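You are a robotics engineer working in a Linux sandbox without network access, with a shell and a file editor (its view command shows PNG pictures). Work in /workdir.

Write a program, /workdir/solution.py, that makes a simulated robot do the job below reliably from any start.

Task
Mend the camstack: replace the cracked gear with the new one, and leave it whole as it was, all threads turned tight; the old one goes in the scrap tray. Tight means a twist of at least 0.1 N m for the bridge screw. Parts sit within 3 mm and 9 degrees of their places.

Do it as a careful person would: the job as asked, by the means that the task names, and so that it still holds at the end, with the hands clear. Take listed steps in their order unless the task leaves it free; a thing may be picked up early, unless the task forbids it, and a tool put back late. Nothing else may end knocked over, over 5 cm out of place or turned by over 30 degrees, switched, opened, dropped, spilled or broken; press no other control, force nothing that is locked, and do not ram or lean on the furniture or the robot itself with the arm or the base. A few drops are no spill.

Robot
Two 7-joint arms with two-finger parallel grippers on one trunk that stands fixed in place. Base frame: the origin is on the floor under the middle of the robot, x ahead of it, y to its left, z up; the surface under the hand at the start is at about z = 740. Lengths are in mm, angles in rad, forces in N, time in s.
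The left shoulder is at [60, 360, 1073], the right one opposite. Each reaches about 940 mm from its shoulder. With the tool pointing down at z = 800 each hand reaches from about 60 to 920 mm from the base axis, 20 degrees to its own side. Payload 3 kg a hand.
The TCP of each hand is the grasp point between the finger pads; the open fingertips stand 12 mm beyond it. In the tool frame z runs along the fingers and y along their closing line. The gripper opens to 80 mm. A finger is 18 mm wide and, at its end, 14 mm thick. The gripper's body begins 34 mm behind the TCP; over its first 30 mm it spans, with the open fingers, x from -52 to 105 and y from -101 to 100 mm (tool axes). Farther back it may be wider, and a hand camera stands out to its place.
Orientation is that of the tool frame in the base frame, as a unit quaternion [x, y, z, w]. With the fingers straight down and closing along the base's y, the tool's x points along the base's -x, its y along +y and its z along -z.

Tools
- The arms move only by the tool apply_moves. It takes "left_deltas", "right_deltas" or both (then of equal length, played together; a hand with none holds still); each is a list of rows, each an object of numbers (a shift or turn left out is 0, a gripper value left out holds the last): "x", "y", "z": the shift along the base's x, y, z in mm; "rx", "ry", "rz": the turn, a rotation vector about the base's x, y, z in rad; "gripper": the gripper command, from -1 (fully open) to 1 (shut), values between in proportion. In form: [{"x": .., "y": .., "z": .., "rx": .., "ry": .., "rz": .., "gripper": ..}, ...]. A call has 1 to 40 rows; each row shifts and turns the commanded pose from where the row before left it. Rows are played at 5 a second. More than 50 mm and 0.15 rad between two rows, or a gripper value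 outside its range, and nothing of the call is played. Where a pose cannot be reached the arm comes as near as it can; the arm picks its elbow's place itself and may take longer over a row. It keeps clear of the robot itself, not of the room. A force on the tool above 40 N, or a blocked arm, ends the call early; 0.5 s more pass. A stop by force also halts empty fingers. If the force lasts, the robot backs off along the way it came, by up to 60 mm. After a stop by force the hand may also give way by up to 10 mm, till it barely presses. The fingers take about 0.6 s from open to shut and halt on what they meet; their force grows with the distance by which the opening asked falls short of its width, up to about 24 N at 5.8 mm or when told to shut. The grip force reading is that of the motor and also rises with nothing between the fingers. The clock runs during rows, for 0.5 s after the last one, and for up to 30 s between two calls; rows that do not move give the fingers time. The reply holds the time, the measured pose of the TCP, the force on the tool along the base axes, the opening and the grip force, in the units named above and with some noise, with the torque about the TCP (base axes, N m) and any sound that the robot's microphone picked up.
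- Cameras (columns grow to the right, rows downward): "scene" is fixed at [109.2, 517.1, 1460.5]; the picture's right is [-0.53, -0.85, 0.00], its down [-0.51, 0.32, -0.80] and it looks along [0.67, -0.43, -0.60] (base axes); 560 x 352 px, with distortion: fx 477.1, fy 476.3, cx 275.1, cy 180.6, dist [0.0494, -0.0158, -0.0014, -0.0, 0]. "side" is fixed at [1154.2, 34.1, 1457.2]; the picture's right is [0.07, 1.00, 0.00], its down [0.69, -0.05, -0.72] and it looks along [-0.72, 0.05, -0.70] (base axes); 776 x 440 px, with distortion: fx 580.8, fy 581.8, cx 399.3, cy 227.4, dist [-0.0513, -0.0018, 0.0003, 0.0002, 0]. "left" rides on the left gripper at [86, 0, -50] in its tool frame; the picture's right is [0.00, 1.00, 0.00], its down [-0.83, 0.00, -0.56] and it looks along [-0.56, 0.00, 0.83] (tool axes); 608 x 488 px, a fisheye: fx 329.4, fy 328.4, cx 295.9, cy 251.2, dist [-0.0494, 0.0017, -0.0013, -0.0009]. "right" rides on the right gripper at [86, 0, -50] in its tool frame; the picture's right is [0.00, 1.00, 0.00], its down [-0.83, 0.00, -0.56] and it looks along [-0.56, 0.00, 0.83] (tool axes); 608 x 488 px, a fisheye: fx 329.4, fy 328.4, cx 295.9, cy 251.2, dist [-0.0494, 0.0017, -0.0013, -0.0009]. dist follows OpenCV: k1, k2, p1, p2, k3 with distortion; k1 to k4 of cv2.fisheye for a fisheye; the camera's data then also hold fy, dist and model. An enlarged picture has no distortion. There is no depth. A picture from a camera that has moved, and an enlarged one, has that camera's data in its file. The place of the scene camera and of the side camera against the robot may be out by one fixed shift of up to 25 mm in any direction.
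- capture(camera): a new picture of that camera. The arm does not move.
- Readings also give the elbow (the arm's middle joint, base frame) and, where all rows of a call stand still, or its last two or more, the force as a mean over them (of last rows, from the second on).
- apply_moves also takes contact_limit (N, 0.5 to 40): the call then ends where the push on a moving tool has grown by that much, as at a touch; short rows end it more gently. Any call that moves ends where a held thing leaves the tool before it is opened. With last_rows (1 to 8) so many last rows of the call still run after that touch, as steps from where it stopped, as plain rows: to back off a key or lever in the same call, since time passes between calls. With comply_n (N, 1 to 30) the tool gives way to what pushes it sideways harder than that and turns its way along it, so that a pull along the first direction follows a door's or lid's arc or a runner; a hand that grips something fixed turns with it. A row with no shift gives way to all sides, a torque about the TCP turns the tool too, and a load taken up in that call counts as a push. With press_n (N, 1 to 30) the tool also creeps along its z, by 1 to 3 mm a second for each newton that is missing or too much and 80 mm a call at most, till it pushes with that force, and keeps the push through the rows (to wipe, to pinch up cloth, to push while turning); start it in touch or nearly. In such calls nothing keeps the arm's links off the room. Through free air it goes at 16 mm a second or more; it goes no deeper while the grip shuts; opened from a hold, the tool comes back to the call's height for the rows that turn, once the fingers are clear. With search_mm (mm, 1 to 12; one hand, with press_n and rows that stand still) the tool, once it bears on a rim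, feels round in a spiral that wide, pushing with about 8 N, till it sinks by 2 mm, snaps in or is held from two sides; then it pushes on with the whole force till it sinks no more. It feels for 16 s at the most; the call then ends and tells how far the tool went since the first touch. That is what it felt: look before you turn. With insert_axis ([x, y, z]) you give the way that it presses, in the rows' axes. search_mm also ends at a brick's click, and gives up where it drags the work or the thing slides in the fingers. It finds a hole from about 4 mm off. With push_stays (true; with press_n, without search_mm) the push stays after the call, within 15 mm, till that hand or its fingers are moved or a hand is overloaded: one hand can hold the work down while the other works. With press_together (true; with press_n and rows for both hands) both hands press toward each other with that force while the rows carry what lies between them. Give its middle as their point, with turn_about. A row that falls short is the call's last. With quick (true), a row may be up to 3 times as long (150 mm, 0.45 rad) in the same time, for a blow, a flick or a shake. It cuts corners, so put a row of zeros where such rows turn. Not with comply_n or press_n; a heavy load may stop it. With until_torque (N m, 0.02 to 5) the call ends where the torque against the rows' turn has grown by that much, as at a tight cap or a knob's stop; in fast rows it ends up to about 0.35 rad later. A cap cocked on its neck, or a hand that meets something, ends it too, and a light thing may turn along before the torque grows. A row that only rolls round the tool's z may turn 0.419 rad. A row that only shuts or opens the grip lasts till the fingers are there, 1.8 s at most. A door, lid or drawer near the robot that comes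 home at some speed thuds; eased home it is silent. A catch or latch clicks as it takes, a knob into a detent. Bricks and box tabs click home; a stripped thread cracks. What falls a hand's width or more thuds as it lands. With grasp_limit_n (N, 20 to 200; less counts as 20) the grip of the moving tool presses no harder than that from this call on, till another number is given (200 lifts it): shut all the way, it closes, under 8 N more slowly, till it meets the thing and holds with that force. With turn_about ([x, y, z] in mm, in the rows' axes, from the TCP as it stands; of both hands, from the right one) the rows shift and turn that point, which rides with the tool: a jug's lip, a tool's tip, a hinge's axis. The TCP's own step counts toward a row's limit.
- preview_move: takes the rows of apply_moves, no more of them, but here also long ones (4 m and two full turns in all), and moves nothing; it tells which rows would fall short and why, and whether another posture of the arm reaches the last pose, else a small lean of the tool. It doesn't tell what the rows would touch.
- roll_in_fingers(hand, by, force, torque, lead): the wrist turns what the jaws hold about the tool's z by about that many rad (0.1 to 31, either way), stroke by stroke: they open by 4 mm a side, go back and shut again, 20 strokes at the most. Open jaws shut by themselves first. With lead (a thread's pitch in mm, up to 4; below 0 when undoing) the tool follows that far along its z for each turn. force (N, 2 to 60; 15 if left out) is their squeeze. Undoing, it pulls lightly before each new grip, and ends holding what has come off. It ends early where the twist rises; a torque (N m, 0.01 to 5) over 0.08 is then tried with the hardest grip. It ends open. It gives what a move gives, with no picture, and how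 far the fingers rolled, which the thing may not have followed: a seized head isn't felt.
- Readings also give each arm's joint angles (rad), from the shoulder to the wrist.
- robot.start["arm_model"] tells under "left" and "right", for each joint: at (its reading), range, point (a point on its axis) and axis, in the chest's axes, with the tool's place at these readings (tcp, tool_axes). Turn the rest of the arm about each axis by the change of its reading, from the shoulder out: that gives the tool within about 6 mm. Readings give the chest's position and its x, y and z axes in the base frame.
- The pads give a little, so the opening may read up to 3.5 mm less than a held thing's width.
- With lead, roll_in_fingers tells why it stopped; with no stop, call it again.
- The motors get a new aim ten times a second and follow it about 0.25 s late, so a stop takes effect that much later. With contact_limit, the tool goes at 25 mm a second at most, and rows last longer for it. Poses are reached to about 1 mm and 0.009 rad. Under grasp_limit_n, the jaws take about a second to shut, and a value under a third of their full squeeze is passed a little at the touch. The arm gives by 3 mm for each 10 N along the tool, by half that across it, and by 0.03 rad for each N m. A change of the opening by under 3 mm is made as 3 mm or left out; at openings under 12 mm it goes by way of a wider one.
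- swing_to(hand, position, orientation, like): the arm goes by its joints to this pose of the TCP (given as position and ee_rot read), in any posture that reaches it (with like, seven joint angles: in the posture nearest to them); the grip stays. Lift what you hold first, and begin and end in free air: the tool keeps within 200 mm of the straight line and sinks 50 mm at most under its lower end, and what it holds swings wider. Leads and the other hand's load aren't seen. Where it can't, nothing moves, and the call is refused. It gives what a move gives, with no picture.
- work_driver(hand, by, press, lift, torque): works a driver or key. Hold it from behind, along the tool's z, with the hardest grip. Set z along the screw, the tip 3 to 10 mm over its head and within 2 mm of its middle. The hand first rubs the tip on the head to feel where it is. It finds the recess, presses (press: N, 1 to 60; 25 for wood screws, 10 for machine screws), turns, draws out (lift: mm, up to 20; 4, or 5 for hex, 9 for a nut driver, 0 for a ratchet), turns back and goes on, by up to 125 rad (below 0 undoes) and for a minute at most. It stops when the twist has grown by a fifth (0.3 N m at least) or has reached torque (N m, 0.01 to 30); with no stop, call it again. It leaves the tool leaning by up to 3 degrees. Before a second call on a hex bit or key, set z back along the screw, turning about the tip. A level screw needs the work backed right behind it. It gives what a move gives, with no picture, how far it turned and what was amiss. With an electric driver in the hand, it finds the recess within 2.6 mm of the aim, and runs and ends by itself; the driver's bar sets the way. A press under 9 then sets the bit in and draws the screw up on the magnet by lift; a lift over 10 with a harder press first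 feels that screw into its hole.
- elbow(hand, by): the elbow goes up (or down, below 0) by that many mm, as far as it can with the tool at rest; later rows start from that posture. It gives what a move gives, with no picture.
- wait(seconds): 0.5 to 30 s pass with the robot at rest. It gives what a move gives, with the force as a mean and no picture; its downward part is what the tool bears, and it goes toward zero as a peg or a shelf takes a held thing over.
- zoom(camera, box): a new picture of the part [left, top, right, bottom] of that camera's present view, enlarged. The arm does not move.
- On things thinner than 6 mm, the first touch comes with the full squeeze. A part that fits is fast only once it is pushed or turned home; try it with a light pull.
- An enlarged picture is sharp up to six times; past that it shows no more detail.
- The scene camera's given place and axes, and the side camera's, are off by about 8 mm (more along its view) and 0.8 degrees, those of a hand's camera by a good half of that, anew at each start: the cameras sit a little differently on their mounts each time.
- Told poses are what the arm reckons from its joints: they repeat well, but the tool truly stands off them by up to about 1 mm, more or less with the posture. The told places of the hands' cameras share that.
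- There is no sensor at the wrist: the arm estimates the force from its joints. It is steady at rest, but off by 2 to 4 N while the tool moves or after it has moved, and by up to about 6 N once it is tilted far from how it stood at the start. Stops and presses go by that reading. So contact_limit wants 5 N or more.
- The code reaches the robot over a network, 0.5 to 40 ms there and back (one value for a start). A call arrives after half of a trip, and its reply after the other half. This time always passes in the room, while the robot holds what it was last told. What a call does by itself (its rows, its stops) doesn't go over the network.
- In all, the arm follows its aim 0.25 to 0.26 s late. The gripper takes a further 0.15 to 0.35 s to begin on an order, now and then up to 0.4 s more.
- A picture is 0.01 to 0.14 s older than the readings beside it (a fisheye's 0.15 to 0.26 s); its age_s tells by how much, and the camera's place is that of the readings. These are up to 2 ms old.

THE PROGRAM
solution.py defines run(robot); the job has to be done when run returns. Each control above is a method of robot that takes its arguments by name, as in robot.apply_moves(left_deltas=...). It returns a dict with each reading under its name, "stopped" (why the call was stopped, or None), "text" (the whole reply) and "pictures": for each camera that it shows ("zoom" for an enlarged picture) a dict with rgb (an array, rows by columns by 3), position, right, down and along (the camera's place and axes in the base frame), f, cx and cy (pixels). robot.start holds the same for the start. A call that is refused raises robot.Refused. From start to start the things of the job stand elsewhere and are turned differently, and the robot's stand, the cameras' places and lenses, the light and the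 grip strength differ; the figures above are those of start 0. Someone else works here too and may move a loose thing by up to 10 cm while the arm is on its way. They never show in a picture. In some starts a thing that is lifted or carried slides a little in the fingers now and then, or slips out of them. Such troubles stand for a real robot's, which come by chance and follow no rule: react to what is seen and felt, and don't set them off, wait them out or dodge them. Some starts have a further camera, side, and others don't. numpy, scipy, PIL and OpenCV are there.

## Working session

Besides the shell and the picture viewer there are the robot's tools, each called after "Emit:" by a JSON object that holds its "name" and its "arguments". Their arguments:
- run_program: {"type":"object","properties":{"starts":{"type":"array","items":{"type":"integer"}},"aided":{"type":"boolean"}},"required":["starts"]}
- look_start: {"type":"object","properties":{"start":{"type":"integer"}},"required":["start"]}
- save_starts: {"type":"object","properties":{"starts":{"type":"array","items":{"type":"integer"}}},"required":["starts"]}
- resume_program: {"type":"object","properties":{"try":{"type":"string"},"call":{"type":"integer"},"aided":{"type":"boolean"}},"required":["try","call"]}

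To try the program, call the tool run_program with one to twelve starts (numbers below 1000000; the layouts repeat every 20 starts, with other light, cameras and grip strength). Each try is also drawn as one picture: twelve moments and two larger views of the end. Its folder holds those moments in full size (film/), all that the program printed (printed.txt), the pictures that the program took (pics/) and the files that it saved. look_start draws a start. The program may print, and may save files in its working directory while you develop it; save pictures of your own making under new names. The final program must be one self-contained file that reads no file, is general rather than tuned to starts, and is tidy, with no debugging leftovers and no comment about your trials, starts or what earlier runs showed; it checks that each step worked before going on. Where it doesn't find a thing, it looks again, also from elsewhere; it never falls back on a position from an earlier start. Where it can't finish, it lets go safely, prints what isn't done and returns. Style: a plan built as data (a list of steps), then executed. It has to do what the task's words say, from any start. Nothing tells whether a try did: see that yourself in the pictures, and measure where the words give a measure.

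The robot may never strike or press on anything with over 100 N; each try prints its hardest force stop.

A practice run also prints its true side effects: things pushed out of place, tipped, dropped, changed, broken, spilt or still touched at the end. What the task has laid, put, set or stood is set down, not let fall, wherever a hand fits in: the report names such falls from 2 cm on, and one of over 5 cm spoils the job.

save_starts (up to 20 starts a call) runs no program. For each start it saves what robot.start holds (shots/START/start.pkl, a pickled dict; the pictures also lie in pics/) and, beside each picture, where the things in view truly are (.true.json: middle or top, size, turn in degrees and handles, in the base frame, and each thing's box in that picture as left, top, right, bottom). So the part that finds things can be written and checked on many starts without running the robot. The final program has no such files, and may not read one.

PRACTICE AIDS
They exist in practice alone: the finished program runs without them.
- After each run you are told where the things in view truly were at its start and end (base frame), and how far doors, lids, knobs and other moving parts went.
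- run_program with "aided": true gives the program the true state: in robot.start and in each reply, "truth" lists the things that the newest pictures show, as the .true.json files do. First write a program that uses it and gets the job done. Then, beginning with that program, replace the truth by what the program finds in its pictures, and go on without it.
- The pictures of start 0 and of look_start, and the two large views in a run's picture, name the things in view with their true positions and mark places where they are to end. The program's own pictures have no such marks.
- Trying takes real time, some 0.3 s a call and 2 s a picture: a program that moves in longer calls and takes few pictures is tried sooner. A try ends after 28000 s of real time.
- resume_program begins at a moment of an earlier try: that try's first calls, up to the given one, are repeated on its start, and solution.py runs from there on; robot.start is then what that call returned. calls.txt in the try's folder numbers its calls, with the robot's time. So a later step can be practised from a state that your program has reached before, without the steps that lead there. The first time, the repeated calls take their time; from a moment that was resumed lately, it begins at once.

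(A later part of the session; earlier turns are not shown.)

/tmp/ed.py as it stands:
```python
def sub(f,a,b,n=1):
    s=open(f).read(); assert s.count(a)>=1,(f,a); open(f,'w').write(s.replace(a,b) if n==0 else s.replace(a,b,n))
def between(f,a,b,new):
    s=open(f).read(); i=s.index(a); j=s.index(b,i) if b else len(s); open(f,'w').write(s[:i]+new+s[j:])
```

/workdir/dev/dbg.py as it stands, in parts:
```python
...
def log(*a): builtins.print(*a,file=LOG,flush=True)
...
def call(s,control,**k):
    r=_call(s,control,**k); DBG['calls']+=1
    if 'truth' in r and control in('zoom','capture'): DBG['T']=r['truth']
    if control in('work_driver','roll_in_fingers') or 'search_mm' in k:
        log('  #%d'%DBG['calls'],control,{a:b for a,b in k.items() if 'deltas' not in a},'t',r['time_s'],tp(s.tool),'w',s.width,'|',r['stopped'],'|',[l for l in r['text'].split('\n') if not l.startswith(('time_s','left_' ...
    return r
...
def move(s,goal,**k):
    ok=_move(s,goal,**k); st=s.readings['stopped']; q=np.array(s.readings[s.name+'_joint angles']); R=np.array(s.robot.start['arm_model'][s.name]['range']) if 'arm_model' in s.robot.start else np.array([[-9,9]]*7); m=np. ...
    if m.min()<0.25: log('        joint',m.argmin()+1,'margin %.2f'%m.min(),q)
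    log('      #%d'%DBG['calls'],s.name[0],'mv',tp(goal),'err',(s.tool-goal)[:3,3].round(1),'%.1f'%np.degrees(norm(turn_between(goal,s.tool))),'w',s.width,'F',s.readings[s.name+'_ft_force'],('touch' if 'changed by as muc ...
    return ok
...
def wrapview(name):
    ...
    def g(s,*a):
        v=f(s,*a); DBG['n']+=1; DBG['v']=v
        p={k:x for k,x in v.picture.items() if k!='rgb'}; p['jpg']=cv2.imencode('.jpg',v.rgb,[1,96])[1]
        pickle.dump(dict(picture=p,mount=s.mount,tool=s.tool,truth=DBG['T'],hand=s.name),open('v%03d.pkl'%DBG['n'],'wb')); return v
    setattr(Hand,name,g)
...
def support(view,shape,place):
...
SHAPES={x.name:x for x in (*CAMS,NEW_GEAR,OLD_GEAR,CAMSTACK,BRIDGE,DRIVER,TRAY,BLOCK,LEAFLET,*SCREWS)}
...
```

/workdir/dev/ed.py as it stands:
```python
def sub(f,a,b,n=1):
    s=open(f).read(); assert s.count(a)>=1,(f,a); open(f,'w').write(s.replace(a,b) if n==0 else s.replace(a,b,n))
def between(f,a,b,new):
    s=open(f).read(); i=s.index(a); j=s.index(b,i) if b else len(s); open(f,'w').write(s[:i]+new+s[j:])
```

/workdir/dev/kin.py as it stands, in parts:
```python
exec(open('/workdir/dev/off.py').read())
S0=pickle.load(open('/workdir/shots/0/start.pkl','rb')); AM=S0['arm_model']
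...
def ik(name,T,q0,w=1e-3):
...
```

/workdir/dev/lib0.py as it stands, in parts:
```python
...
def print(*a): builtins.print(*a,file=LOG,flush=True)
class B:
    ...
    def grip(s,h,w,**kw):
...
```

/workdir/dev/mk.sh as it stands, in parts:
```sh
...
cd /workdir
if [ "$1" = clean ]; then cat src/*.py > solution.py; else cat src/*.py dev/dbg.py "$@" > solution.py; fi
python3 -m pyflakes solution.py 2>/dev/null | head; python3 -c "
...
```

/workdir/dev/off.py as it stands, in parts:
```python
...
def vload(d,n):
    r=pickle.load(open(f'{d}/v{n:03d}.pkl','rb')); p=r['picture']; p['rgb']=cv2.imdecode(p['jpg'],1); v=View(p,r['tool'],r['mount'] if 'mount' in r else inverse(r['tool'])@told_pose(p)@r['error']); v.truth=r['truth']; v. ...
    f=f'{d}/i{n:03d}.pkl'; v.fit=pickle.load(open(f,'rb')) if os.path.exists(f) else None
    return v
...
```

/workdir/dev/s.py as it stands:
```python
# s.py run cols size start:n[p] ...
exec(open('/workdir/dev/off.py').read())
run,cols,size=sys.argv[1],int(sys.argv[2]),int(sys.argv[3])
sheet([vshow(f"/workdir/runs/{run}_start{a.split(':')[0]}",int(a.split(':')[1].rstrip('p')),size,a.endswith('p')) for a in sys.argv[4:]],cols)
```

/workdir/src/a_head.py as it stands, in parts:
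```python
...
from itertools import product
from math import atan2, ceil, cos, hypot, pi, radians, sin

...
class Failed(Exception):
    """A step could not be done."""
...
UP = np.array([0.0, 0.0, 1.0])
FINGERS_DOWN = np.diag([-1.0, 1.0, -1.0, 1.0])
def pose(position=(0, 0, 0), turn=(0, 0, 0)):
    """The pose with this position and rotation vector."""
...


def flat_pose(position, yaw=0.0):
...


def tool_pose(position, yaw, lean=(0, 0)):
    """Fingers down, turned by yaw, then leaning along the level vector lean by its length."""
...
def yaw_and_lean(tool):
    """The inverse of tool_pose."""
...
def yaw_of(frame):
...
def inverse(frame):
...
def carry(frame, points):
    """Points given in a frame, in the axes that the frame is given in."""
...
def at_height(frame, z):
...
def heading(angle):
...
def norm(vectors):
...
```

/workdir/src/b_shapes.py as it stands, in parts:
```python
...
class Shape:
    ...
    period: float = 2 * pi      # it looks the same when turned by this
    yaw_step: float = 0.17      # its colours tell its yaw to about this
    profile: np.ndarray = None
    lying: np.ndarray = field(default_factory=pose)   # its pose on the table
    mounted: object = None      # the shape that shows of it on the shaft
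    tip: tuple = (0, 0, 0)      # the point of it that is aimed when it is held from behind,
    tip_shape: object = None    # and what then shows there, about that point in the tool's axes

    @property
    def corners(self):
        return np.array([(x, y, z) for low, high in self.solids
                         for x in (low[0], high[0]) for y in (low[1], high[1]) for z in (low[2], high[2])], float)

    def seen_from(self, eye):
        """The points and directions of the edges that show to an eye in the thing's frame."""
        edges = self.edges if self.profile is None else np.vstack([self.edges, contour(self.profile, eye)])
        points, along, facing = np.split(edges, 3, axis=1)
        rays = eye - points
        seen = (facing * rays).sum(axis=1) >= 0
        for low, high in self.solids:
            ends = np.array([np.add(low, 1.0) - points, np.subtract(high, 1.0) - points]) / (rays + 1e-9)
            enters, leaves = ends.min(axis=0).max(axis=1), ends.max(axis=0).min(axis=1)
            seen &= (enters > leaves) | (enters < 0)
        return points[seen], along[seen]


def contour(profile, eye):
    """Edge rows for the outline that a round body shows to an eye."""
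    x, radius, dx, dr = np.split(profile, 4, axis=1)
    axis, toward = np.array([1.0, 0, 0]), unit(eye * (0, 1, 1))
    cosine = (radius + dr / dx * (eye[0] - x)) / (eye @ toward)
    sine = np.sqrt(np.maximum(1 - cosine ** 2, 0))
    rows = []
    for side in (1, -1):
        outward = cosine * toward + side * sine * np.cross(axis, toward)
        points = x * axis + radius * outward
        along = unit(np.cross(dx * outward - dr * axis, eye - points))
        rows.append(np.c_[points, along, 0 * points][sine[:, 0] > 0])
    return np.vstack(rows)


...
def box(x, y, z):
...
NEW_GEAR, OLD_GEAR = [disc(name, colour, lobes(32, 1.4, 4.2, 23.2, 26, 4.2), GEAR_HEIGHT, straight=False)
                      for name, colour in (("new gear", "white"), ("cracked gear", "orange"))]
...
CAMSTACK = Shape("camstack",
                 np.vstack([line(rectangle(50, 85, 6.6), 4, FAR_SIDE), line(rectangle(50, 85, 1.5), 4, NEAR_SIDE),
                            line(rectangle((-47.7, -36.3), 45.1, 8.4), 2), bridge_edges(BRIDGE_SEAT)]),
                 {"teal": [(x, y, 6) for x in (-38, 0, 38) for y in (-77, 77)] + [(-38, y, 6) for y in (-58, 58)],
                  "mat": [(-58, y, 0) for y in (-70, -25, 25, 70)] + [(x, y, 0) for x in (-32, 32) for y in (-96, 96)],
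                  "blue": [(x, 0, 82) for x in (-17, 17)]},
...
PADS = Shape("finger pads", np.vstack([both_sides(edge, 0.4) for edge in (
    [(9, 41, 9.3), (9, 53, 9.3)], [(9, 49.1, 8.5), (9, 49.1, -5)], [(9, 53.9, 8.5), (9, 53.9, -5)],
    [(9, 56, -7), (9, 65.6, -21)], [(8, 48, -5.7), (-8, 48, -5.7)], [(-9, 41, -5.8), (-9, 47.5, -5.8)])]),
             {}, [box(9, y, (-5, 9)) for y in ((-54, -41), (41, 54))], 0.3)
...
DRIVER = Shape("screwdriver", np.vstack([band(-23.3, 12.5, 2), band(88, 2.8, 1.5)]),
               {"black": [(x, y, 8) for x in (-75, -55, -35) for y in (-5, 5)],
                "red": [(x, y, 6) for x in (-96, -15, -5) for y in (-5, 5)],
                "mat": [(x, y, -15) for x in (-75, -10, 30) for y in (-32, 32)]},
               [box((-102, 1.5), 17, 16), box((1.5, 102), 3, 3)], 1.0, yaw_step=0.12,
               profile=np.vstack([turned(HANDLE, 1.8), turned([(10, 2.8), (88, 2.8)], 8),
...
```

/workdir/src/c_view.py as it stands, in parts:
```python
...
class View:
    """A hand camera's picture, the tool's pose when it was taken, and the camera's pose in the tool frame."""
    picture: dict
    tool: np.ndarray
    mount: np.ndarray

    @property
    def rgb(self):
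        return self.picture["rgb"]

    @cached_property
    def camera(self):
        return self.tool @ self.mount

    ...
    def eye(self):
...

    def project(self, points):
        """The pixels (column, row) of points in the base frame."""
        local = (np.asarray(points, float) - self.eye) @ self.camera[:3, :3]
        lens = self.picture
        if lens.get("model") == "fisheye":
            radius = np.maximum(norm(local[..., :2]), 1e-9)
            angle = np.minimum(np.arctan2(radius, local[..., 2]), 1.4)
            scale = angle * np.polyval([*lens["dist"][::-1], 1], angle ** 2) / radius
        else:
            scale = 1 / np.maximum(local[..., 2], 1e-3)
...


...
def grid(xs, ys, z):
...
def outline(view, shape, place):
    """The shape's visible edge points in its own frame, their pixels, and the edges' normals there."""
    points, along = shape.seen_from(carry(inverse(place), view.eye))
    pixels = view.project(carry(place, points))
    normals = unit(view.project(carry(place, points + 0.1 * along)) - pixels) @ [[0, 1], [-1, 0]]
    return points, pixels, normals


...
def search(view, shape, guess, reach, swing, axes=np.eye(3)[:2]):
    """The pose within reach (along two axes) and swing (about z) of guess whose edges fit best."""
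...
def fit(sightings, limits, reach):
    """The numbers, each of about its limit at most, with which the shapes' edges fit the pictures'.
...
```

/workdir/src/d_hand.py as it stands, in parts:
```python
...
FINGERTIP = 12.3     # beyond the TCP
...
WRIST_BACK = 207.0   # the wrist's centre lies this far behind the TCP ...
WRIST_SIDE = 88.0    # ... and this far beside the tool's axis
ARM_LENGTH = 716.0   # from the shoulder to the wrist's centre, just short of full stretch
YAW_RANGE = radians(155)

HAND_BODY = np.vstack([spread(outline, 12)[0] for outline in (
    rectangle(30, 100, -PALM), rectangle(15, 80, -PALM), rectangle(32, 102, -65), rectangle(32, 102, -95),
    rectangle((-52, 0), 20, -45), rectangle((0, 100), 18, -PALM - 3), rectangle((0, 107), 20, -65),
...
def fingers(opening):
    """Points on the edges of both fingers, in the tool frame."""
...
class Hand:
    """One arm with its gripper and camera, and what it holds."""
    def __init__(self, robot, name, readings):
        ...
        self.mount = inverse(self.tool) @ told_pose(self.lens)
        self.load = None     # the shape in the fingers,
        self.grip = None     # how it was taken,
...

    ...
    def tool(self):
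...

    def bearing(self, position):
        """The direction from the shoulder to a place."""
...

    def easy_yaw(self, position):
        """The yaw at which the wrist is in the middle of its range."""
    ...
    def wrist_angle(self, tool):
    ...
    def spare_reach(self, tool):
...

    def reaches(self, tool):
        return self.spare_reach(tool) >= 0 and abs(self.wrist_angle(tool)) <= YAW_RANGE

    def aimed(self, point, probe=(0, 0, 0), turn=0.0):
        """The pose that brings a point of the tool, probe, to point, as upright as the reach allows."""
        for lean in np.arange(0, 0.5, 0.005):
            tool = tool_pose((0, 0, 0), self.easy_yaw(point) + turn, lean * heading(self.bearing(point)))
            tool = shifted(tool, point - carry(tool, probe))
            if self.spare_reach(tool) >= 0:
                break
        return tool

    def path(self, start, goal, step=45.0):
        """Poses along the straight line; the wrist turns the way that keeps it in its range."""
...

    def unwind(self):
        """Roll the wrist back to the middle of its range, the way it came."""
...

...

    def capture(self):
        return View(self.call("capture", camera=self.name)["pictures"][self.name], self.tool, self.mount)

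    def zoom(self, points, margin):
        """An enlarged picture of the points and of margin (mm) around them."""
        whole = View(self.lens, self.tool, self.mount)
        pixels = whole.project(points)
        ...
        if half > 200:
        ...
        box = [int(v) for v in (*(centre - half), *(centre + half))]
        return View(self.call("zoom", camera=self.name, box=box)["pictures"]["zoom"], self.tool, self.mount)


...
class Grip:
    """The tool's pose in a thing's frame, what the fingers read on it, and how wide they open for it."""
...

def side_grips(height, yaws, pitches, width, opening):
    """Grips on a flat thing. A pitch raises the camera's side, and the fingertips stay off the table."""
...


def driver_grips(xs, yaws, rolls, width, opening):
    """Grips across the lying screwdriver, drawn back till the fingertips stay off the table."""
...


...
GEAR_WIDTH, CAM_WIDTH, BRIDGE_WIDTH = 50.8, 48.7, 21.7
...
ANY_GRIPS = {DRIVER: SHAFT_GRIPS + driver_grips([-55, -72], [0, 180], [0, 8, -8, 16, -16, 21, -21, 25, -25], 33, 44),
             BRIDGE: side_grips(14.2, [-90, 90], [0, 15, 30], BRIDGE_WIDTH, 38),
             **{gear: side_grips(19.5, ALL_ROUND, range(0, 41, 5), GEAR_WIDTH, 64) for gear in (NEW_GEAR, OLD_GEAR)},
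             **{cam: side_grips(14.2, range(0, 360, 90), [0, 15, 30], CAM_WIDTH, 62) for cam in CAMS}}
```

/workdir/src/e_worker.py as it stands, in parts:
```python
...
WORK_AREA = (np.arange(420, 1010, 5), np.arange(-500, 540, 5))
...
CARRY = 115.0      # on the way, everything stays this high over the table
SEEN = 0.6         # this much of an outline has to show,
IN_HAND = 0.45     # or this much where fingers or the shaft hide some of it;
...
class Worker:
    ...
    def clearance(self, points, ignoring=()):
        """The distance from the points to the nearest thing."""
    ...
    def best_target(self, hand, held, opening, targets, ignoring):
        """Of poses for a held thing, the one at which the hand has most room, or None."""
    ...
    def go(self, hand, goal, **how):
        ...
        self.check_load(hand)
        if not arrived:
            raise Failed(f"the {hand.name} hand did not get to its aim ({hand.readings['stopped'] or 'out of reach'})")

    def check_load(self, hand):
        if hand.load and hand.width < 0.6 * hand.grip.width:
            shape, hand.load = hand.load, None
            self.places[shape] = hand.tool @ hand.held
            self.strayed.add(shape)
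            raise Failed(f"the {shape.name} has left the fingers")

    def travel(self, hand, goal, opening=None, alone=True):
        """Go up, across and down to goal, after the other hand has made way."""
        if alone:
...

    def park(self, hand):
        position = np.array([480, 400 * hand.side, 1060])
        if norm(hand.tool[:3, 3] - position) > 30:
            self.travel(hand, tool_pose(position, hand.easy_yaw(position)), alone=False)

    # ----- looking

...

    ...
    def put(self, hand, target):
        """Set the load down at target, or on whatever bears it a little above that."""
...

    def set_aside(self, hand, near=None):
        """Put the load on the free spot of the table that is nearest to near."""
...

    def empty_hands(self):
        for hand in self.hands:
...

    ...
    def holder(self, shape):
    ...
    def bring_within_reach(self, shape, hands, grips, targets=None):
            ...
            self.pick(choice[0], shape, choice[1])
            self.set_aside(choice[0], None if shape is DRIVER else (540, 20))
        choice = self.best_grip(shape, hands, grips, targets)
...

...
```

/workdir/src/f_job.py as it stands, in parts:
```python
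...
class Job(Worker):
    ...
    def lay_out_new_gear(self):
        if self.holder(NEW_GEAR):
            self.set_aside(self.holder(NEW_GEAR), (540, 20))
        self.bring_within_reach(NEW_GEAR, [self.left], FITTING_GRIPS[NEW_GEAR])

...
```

```bash
cd /workdir; python3 dev/s.py 029 3 500 27:42p 27:40p 24:76 22:78 24:76p 22:79; grep "inspect bridge" runs/029_start2[24]/log.txt | cut -c1-120
```

```text
runs/029_start22/log.txt:    v022 l inspect bridge 0.77 OK (730.6 49.5 823.1 y0.1) moved [ 0.7 -0.2  0. ] [0.  0.  0.1] 
runs/029_start22/log.txt:    v025 l inspect bridge 0.89 OK (730.8 49.7 823.1 y0.1) moved [ 0.9 -0.   0. ] [0. 0. 0.] T[7
runs/029_start22/log.txt:    v037 l inspect bridge 0.90 OK (730.5 49.8 823.1 y0.2) moved [0.6 0.1 0. ] [0.  0.  0.1] T[7
runs/029_start22/log.txt:    v039 l inspect bridge 0.92 OK (560.7 179.7 780.3 y0.1) moved [ 0.1  0.  -0.2] [-0.2 -0.1 -0
runs/029_start22/log.txt:    v040 l inspect bridge 0.83 OK (560.4 178.4 740.1 y0.1) moved [ 0.4 -1.6  0. ] [ 0.   0.  -0
runs/029_start22/log.txt:    v071 l inspect bridge 0.82 OK (560.0 179.1 740.1 y0.3) moved [-0.4  0.7  0. ] [0.  0.  0.2]
runs/029_start22/log.txt:    v073 l inspect bridge 0.86 OK (730.4 48.9 839.5 y-0.4) moved [-0.3 -0.  -0.3] [-0.   0.4 -0
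runs/029_start22/log.txt:    v074 l inspect bridge 0.85 OK (730.8 49.3 823.1 y0.2) moved [ 0.9 -0.3  0. ] [0.  0.  0.2] 
runs/029_start22/log.txt:    v078 l inspect bridge 0.44 NO (730.9 49.9 823.1 y0.3) moved [0.1 0.6 0. ] [0.  0.  0.1] T[7
runs/029_start22/log.txt:    v081 l inspect bridge 0.46 OK (730.9 49.8 823.1 y0.1) moved [0.1 0.4 0. ] [ 0.   0.  -0.1] 
runs/029_start22/log.txt:    v085 l inspect bridge 0.73 OK (730.9 50.0 823.1 y0.0) moved [0.  0.3 0. ] [ 0.   0.  -0.1] 
runs/029_start22/log.txt:    v090 l inspect bridge 0.77 OK (730.7 49.6 823.1 y1.3) moved [ 0.8 -0.1  0. ] [0.  0.  1.2] 
runs/029_start22/log.txt:    v093 l inspect bridge 0.90 OK (730.5 49.8 823.1 y1.4) moved [0.6 0.2 0. ] [0.  0.  1.3] T[7
runs/029_start24/log.txt:    v022 l inspect bridge 0.77 OK (681.4 99.1 823.6 y0.0) moved [ 1.  -0.3  0. ] [0.  0.  0.1] 
runs/029_start24/log.txt:    v025 l inspect bridge 0.87 OK (681.2 99.0 823.6 y0.1) moved [ 0.8 -0.4  0. ] [0.  0.  0.1] 
runs/029_start24/log.txt:    v037 l inspect bridge 0.87 OK (680.6 97.9 823.6 y0.0) moved [ 0.2 -1.5  0. ] [0.  0.  0.1] 
runs/029_start24/log.txt:    v038 l inspect bridge 0.89 OK (519.7 222.0 781.1 y-0.1) moved [0.3 1.8 0.3] [-0.3 -1.   0. 
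runs/029_start24/log.txt:    v039 l inspect bridge 0.85 OK (521.0 218.7 740.6 y-0.2) moved [ 1.  -1.3  0. ] [ 0.   0.  -
runs/029_start24/log.txt:    v070 l inspect bridge 0.84 OK (519.8 218.9 740.6 y-0.1) moved [-1.2  0.2  0. ] [0. 0. 0.] T
runs/029_start24/log.txt:    v071 l inspect bridge 0.89 OK (680.7 99.3 841.2 y-0.1) moved [0.5 0.5 0. ] [-0.2 -0.7  0. ]
runs/029_start24/log.txt:    v072 l inspect bridge 0.85 OK (680.9 98.5 823.6 y-0.1) moved [ 0.5 -0.9  0. ] [ 0.  0. -0.]
runs/029_start24/log.txt:    v076 l inspect bridge 0.38 NO (680.4 99.1 823.6 y-1.0) moved [-0.5  0.6  0. ] [ 0.  0. -1.]
runs/029_start24/log.txt:    v079 l inspect bridge 0.45 OK (681.0 99.2 823.6 y-0.0) moved [0.2 0.7 0. ] [0.  0.  0.1] T[
runs/029_start24/log.txt:    v083 l inspect bridge 0.67 OK (680.8 99.5 823.6 y-0.2) moved [-0.3  0.3  0. ] [ 0.   0.  -0
runs/029_start24/log.txt:    v088 l inspect bridge 0.79 OK (681.5 98.4 823.6 y-0.0) moved [ 1.2 -1.   0. ] [0.  0.  0.1]
runs/029_start24/log.txt:    v091 l inspect bridge 0.87 OK (681.6 98.3 823.6 y0.0) moved [ 1.2 -1.1  0. ] [0.  0.  0.1] 
```

View /workdir/v/a.png

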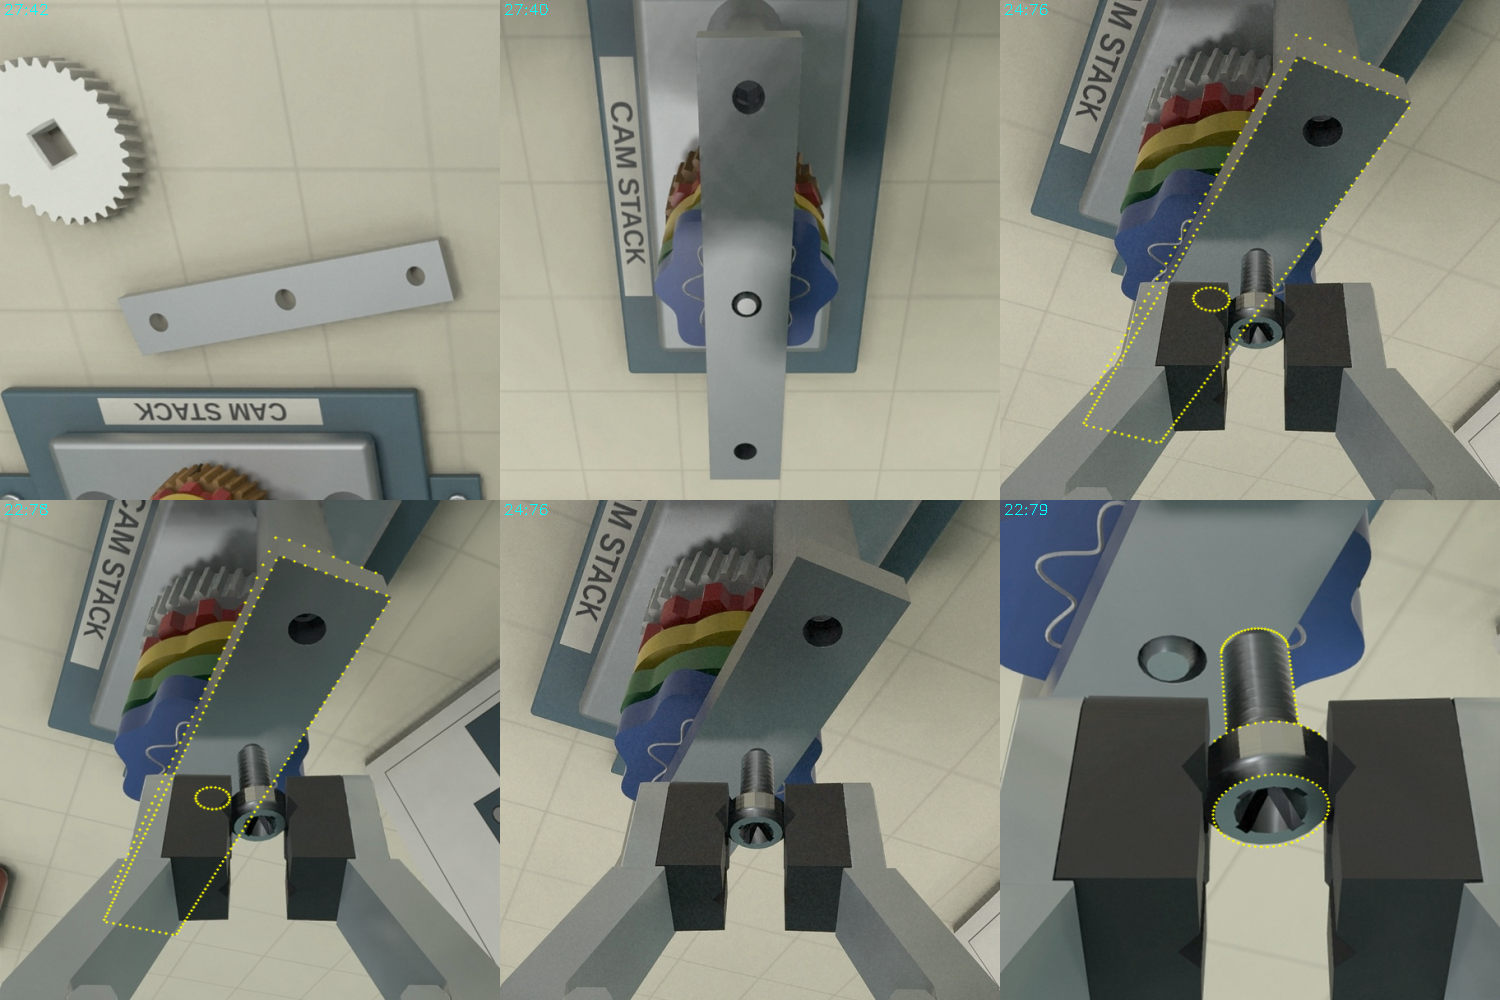

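```bash
cd /workdir; python3 - <<'E'
exec(open('dev/ed.py').read())
B='src/b_shapes.py'; C='src/c_view.py'; D='src/d_hand.py'; W='src/e_worker.py'; J='src/f_job.py'
between(B,'        rays = eye - points\n','def contour','''        seen = ((facing * (eye - points)).sum(axis=1) >= 0) & in_sight(points, eye, self.solids)
        return points[seen], along[seen]


def in_sight(points, eye, solids):
    """For each point, whether none of the boxes hides it from the eye."""
    seen = np.ones(len(points), bool)
    for low, high in solids:
        ends = np.array([np.add(low, 1.0) - points, np.subtract(high, 1.0) - points]) / (eye - points + 1e-9)
        enters, leaves = ends.min(axis=0).max(axis=1), ends.max(axis=0).min(axis=1)
        seen &= (enters > leaves) | (enters < 0)
    return seen


''')
sub(C,'''    """A hand camera's picture, the tool's pose when it was taken, and the camera's pose in the tool frame."""
    picture: dict
    tool: np.ndarray
    mount: np.ndarray
''','''    """A hand camera's picture, with the tool's pose and opening and the camera's pose in the tool frame."""
    picture: dict
    tool: np.ndarray
    opening: float
    mount: np.ndarray
''')
sub(C,'''    def project(self, points):''','''    def past_fingers(self, points):
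        """For each point in the base frame, whether it shows beside the fingers."""
        solids = [box(10, tuple(sorted(side * (self.opening / 2 + np.array(y)))), z) for side in (1, -1)
                  for y, z in (((-1, 15), (-7, 10.5)), ((7, 22), (-16, -5)), ((12, 27), (-34, -14)))]
        return in_sight(carry(inverse(self.tool), points), self.mount[:3, 3], solids)

    def project(self, points):''')
sub(C,'''    pixels = view.project(carry(place, points))
    normals =''','''    if shape is not PADS:
        seen = view.past_fingers(carry(place, points))
        if seen.mean() > 0.3:
            points, along = points[seen], along[seen]
    pixels = view.project(carry(place, points))
    normals =''')
sub(D,'''        return View(self.call("capture", camera=self.name)["pictures"][self.name], self.tool, self.mount)''','''        return self.view(self.call("capture", camera=self.name)["pictures"][self.name])''')
sub(D,'''        return View(self.call("zoom", camera=self.name, box=box)["pictures"]["zoom"], self.tool, self.mount)''','''        return self.view(self.call("zoom", camera=self.name, box=box)["pictures"]["zoom"])''')
sub(D,'whole = View(self.lens, self.tool, self.mount)','whole = self.view(self.lens)')
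sub(D,'''    def capture(self):''','''    def view(self, picture):
        return View(picture, self.tool, self.width, self.mount)

    def capture(self):''')
sub(D,'''ARM_LENGTH = 716.0   # from the shoulder to the wrist's centre, just short of full stretch
''','''ARM_LENGTH = 716.0   # from the shoulder to the wrist's centre, just short of full stretch
UPPER_ARM, FOREARM = 326.0, 393.0
FOREARM_CRANK = 0.21  # the forearm's axis stands this much steeper than the line from the elbow to the wrist
OVERLAP = 160.0      # each hand keeps within this of its own side
''')
sub(D,'''    def reaches(self, tool):
        return self.spare_reach(tool) >= 0 and abs(self.wrist_angle(tool)) <= YAW_RANGE
''','''    def reaches(self, tool):
        return self.spare_reach(tool) >= 0 and abs(self.wrist_angle(tool)) <= YAW_RANGE \\
            and self.side * tool[1, 3] > -OVERLAP

    def wrist_bend(self, tool):
        """About how far the tool is from pointing along the forearm, where the wrist flips over."""
        wrist, lean = carry(tool, -UP * WRIST_BACK), yaw_and_lean(tool)[1]
        bearing, out, up = self.bearing(wrist), norm((wrist - self.shoulder)[:2]) - WRIST_SIDE, wrist[2] - self.shoulder[2]
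        span = hypot(out, up)
        forearm = atan2(out, -up) - acos(min(1, (FOREARM ** 2 + span ** 2 - UPPER_ARM ** 2) / (2 * FOREARM * span)))
        return hypot(max(forearm - FOREARM_CRANK - lean @ heading(bearing), 0), lean @ heading(bearing + pi / 2))
''')
sub('src/a_head.py','from math import atan2','from math import acos, atan2')
sub(D,'''        self.load = None     # the shape''','''        self.first_posture = readings[name + "_joint angles"]
        self.load = None     # the shape''')
sub(D,'''    def bearing(self, position):''','''    @property
    def parked(self):
        position = (480, 400 * self.side, 1060)
        return tool_pose(position, self.easy_yaw(position))

    def bearing(self, position):''')
sub(D,'''    def unwind(self):''','''    def swing(self, goal):
        """Go to goal by the joints, into a posture like the first one."""
        self.call("swing_to", hand=self.name, position=goal[:3, 3].tolist(), like=self.first_posture,
                  orientation=Rotation.from_matrix(goal[:3, :3]).as_quat().tolist())

    def unwind(self):''')
between(D,'def side_grips','def driver_grips','''def side_grips(height, yaws, pitches, width, opening, ys=(0,)):
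    """Grips on a flat thing. A pitch raises the camera's side, and the fingertips stay off the table."""
    return [Grip(flat_pose((0, y, 1.8 + FINGERTIP * cos(pitch) + 9 * sin(pitch) if pitch else height), yaw)
                 @ pose(turn=(0, pitch, 0)) @ FINGERS_DOWN, width, opening)
            for pitch, yaw, y in product(np.radians(pitches), np.radians(yaws), ys)]


''')
sub(D,'BRIDGE: side_grips(14.2, [-90, 90], [0, 15, 30], BRIDGE_WIDTH, 38),','BRIDGE: side_grips(14.2, [-90, 90], [0, 15, 30, 45], BRIDGE_WIDTH, 36, (0, 28, -28, 54, -54)),')
sub(D,'side_grips(14.2, range(0, 360, 90), [0, 15, 30], CAM_WIDTH, 62)','side_grips(14.2, range(0, 360, 90), [0, 15, 30, 45], CAM_WIDTH, 62)')
sub(W,'''        if not arrived:
            raise Failed(f"the {hand.name} hand did not get to its aim ({hand.readings['stopped'] or 'out of reach'})")
''','''        if not arrived:
            stopped = hand.readings["stopped"]
            if not stopped:
                self.untangle(hand)
            raise Failed(f"the {hand.name} hand did not get to its aim ({stopped or 'it fell short'})")

    def untangle(self, hand):
        """Lift the hand clear and swing the arm out of a posture in which its joints are at their ends."""
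        hand.move(at_height(hand.tool, hand.parked[2, 3]))
        if carry(hand.tool, hand.hull)[:, 2].min() > self.table + CARRY + 50:
            hand.swing(hand.parked)
''')
between(W,'    def park(self','    # ----- looking','''    def park(self, hand):
        if norm((hand.tool - hand.parked)[:3, 3]) > 30:
            self.travel(hand, hand.parked, alone=False)

''')
between(W,'    def set_aside(self','    def empty_hands','''    def set_aside(self, hand):
        """Put the load on a free spot of the table, within the reach of the hand that will want it."""
        shape, yaw = hand.load, yaw_of(hand.tool @ hand.held)
        if shape is DRIVER:
            near, yaw = (640, -300), pi / 2
        elif shape in (NEW_GEAR, OLD_GEAR) or hand is self.right:
            near = (540, 20)
        else:
            near = self.places[CAMSTACK][:2, 3] + (-160, 130)
        spots = grid(*WORK_AREA, self.table)[8::4, ::4].reshape(-1, 3)
        for spot, turn in product(spots[np.argsort(norm(spots[:, :2] - near))], (0, 0.4, 0.8)):
            target = flat_pose(spot, yaw + hand.side * turn) @ shape.lying
            footprint = carry(target, np.vstack([shape.corners, shape.edges[:, :3]]))
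            if hand.wrist_bend(target @ inverse(hand.held)) > LEAST_BEND and self.clearance(footprint) > 36 and \\
                    self.best_target(hand, hand.held, hand.grip.opening, [target], ()) is not None:
                return self.put(hand, target)
        raise Failed(f"there is no room for the {shape.name}")

''')
sub(W,'''SEEN = 0.6 ''','''LEAST_BEND = 0.27  # things are set aside where the wrist stays bent by this much
SEEN = 0.6 ''')
sub(W,'self.set_aside(choice[0], None if shape is DRIVER else (540, 20))','self.set_aside(choice[0])')
sub(J,'self.set_aside(self.holder(NEW_GEAR), (540, 20))','self.set_aside(self.holder(NEW_GEAR))')
sub('dev/dbg.py',"mount=s.mount,tool=s.tool,truth","mount=s.mount,tool=s.tool,width=s.width,truth")
sub('dev/off.py',"v=View(p,r['tool'],r['mount']","v=View(p,r['tool'],r.get('width',80),r['mount']")
sub('dev/dbg.py',"if control in('work_driver','roll_in_fingers')","if control in('work_driver','roll_in_fingers','swing_to')")
E
cat > /tmp/k.py <<'E'
import sys; sys.argv=['x','y']
exec(open('/workdir/dev/kin.py').read())
class RB: start=S0
H=Hand(RB,'left',dict(S0)); q0=np.array(S0['left_joint angles'])
def follow(q,poses):
    lo=9
    for T in poses: q,e=ik('left',T,q,w=3e-3); lo=min(lo,q[5])
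    return q,lo
qp,_=follow(q0,H.path(H.tool,H.parked))
for p,yaw,l,az in [((500,340,755),-90,0,0),((520,230,755),-90,0,0),((560,230,755),-90,0,0),((460,20,755),-90,0,0),((673,100,776),180,40,0),((773,100,776),180,40,0),((673,0,776),180,40,0),((540,20,755),180,40,0),((520,230,755),180,40,0),((520,230,755),203,40,23),((492,340,755),203,40,23),((492,340,755),226,40,46)]:
    T=tool_pose(p,radians(yaw),radians(l)*heading(radians(az))); S=tool_pose((680,100,870),-pi/2); q,_=follow(qp,H.path(H.parked,S)); q,lo=follow(q,H.path(S,at_height(T,870))+H.path(at_height(T,870),T))
    print(p,yaw,l,'bend %.2f'%H.wrist_bend(T),q,'%.2f'%lo)
E
python3 /tmp/k.py
```

```text
(500, 340, 755) -90 0 bend 0.17 [ 0.07  0.43 -0.02  2.54  0.04  0.17 -1.56] 0.17
(520, 230, 755) -90 0 bend 0.24 [ 0.26  0.48  0.01  2.42 -0.03  0.24 -1.27] 0.24
(560, 230, 755) -90 0 bend 0.31 [ 0.23  0.54  0.02  2.29 -0.03  0.31 -1.3 ] 0.31
(460, 20, 755) -90 0 bend 0.33 [ 0.61  0.55  0.08  2.26 -0.13  0.33 -0.77] 0.33
(673, 100, 776) 180 40 bend 0.33 [ 1.14  1.08 -0.93  1.91 -0.98 -0.36 -1.29] -0.36
(773, 100, 776) 180 40 bend 0.29 [ 0.62  1.01 -0.43  1.57 -0.91 -0.05 -1.71] -0.05
(673, 0, 776) 180 40 bend 0.42 [ 0.89  0.9  -0.47  1.71 -1.25  0.06 -1.22] 0.06
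(540, 20, 755) 180 40 bend 0.49 [ 0.9   0.68 -0.29  2.03 -1.94  0.27 -0.54] 0.18
(520, 230, 755) 180 40 bend 0.26 [ 0.41  0.49 -0.11  2.36 -2.73  0.4  -0.11] -0.06
(520, 230, 755) 203 40 bend 0.55 [ 0.59  0.51 -0.26  2.36 -2.12  0.42 -0.28] 0.26
(492, 340, 755) 203 40 bend 0.41 [ 0.36  0.44 -0.24  2.49 -2.54  0.46 -0.06] 0.17
(492, 340, 755) 226 40 bend 0.63 [ 0.44  0.45 -0.29  2.48 -1.94  0.48 -0.25] 0.42
```

```bash
cd /workdir; python3 - <<'E'
exec(open('dev/ed.py').read())
D='src/d_hand.py'; W='src/e_worker.py'
between(D,'    def wrist_bend','    def aimed','''    def wrist_bend(self, tool):
        """About how far the tool is from pointing along the forearm or above it, where the wrist flips over."""
        wrist, lean = carry(tool, -UP * WRIST_BACK), yaw_and_lean(tool)[1]
        out, up = norm((wrist - self.shoulder)[:2]) - WRIST_SIDE, wrist[2] - self.shoulder[2]
        span, bearing = hypot(out, up), self.bearing(wrist)
        forearm = atan2(out, -up) - acos(min(1, (FOREARM ** 2 + span ** 2 - UPPER_ARM ** 2) / (2 * FOREARM * span)))
        below = forearm - FOREARM_CRANK - lean @ heading(bearing)
        return hypot(max(below, 0), lean @ heading(bearing + pi / 2)) + 0.7 * min(below, 0)

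''')
sub(W,'LEAST_BEND = 0.27 ','LEAST_BEND = 0.22 ')
sub('dev/dbg.py',"'F',s.readings[s.name+'_ft_force'],","'F',s.readings[s.name+'_ft_force'],'q',q.round(1),")
sub('dev/dbg.py',"if m.min()<0.25:","if m[:6].min()<0.2:")
E
cat > /tmp/t.py <<'E'
exec(open('/workdir/dev/off.py').read())
import re
from multiprocessing import Pool
def one(d):
    W={}; w={'l':80,'r':80}
    for l in open(d+'/log.txt'):
        m=re.search(r'#\d+ (\w) mv .* w ([\d.]+) F',l)
        if m: w[m[1]]=float(m[2])
        m=re.match(r' +v(\d+) (\w) inspect',l)
        if m: W[int(m[1])]=w[m[2]]
    out=[]
    for n,wd in W.items():
        v=vload(d,n); sh=SHAPES[v.fit['shape']]; held=wd<52 
        if sh is PADS: continue
        if sh.mounted and v.fit['a'][0]==2: sh=sh.mounted
        a=support(replace(v,opening=500),sh,v.fit['place']); v.opening=wd; b=support(v,sh,v.fit['place'])
        out.append((v.fit['shape'],round(v.fit['a'][0]),a,b,len(outline(v,sh,v.fit['place'])[0])/len(outline(replace(v,opening=500),sh,v.fit['place'])[0])))
    return out
R={}
for o in Pool(2).map(one,sorted(glob.glob('/workdir/runs/029_start*'))[::2]):
    for n,k,*x in o: R.setdefault((n,k),[]).append(x)
for k in sorted(R): x=np.array(R[k]); print(k,len(x),'mean',x.mean(0),'min',x.min(0))
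E
OMP_NUM_THREADS=1 python3 /tmp/t.py
```

```text
('bit', 8) 55 mean [0.81 0.81 1.  ] min [0.73 0.73 1.  ]
('blue cam', 2) 10 mean [0.92 0.92 1.  ] min [0.9 0.9 1. ]
('blue cam', 6) 10 mean [0.82 0.82 1.  ] min [0.78 0.78 0.99]
('blue cam', 8) 10 mean [0.9 0.9 1. ] min [0.87 0.87 1.  ]
('bridge', 2) 10 mean [0.86 0.86 1.  ] min [0.79 0.79 1.  ]
('bridge', 4) 33 mean [0.75 0.82 0.91] min [0.43 0.74 0.51]
('bridge', 6) 10 mean [0.85 0.86 0.99] min [0.71 0.71 0.98]
('bridge', 8) 10 mean [0.81 0.81 1.  ] min [0.74 0.74 1.  ]
('camstack', 16) 6 mean [0.88 0.88 1.  ] min [0.84 0.84 1.  ]
('cracked gear', 2) 5 mean [0.81 0.81 1.  ] min [0.8 0.8 1. ]
('cracked gear', 6) 9 mean [0.73 0.73 1.  ] min [0.57 0.57 1.  ]
('cracked gear', 8) 14 mean [0.81 0.81 1.  ] min [0.76 0.76 1.  ]
('green cam', 2) 10 mean [0.9 0.9 1. ] min [0.86 0.86 1.  ]
('green cam', 6) 10 mean [0.82 0.82 1.  ] min [0.75 0.75 1.  ]
('green cam', 8) 10 mean [0.85 0.85 1.  ] min [0.82 0.82 1.  ]
('held screw', 8) 42 mean [0.77 0.77 1.  ] min [0.66 0.66 0.99]
('leaflet', 28) 6 mean [0.69 0.85 0.76] min [0.61 0.77 0.66]
('left screw', 6) 1 mean [0.75 0.76 0.72] min [0.75 0.76 0.72]
('left screw', 7) 11 mean [0.72 0.72 1.  ] min [0.64 0.64 1.  ]
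('new gear', 2) 5 mean [0.69 0.69 1.  ] min [0.65 0.65 1.  ]
('new gear', 6) 8 mean [0.65 0.65 1.  ] min [0.58 0.58 1.  ]
('new gear', 8) 13 mean [0.8 0.8 1. ] min [0.04 0.04 1.  ]
('new gear', 14) 7 mean [0.85 0.85 1.  ] min [0.8 0.8 1. ]
('red cam', 2) 10 mean [0.82 0.82 1.  ] min [0.77 0.77 1.  ]
('red cam', 6) 10 mean [0.79 0.8  0.99] min [0.71 0.71 0.98]
('red cam', 8) 10 mean [0.86 0.86 1.  ] min [0.82 0.82 1.  ]
('right screw', 7) 10 mean [0.73 0.73 1.  ] min [0.68 0.68 1.  ]
('scrap tray', 22) 15 mean [0.89 0.89 1.  ] min [0.85 0.85 1.  ]
('screw block', 4) 10 mean [0.69 0.78 0.89] min [0.54 0.65 0.82]
('screw block', 9) 16 mean [0.76 0.76 1.  ] min [0.56 0.56 1.  ]
('screw block', 16) 11 mean [0.91 0.91 1.  ] min [0.9 0.9 1. ]
('screwdriver', 6) 21 mean [0.72 0.72 0.99] min [0.62 0.62 0.98]
('screwdriver', 12) 20 mean [0.82 0.82 1.  ] min [0.72 0.72 1.  ]
('screwdriver', 20) 6 mean [0.86 0.86 1.  ] min [0.8 0.8 1. ]
('yellow cam', 2) 10 mean [0.9 0.9 1. ] min [0.86 0.86 1.  ]
('yellow cam', 6) 10 mean [0.84 0.84 1.  ] min [0.81 0.81 1.  ]
('yellow cam', 8) 10 mean [0.94 0.94 1.  ] min [0.93 0.93 1.  ]
```

```bash
cd /workdir && wc -l src/* && cat dev/mk.sh
```

```text
   94 src/a_head.py
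  231 src/b_shapes.py
  210 src/c_view.py
  208 src/d_hand.py
  320 src/e_worker.py
  413 src/f_job.py
 1476 total
#!/bin/bash
# mk.sh [clean | extra.py ...] : build solution.py
cd /workdir
if [ "$1" = clean ]; then cat src/*.py > solution.py; else cat src/*.py dev/dbg.py "$@" > solution.py; fi
python3 -m pyflakes solution.py 2>/dev/null | head; python3 -c "
import os; os.chdir('/tmp'); exec(open('/workdir/solution.py').read())"
```

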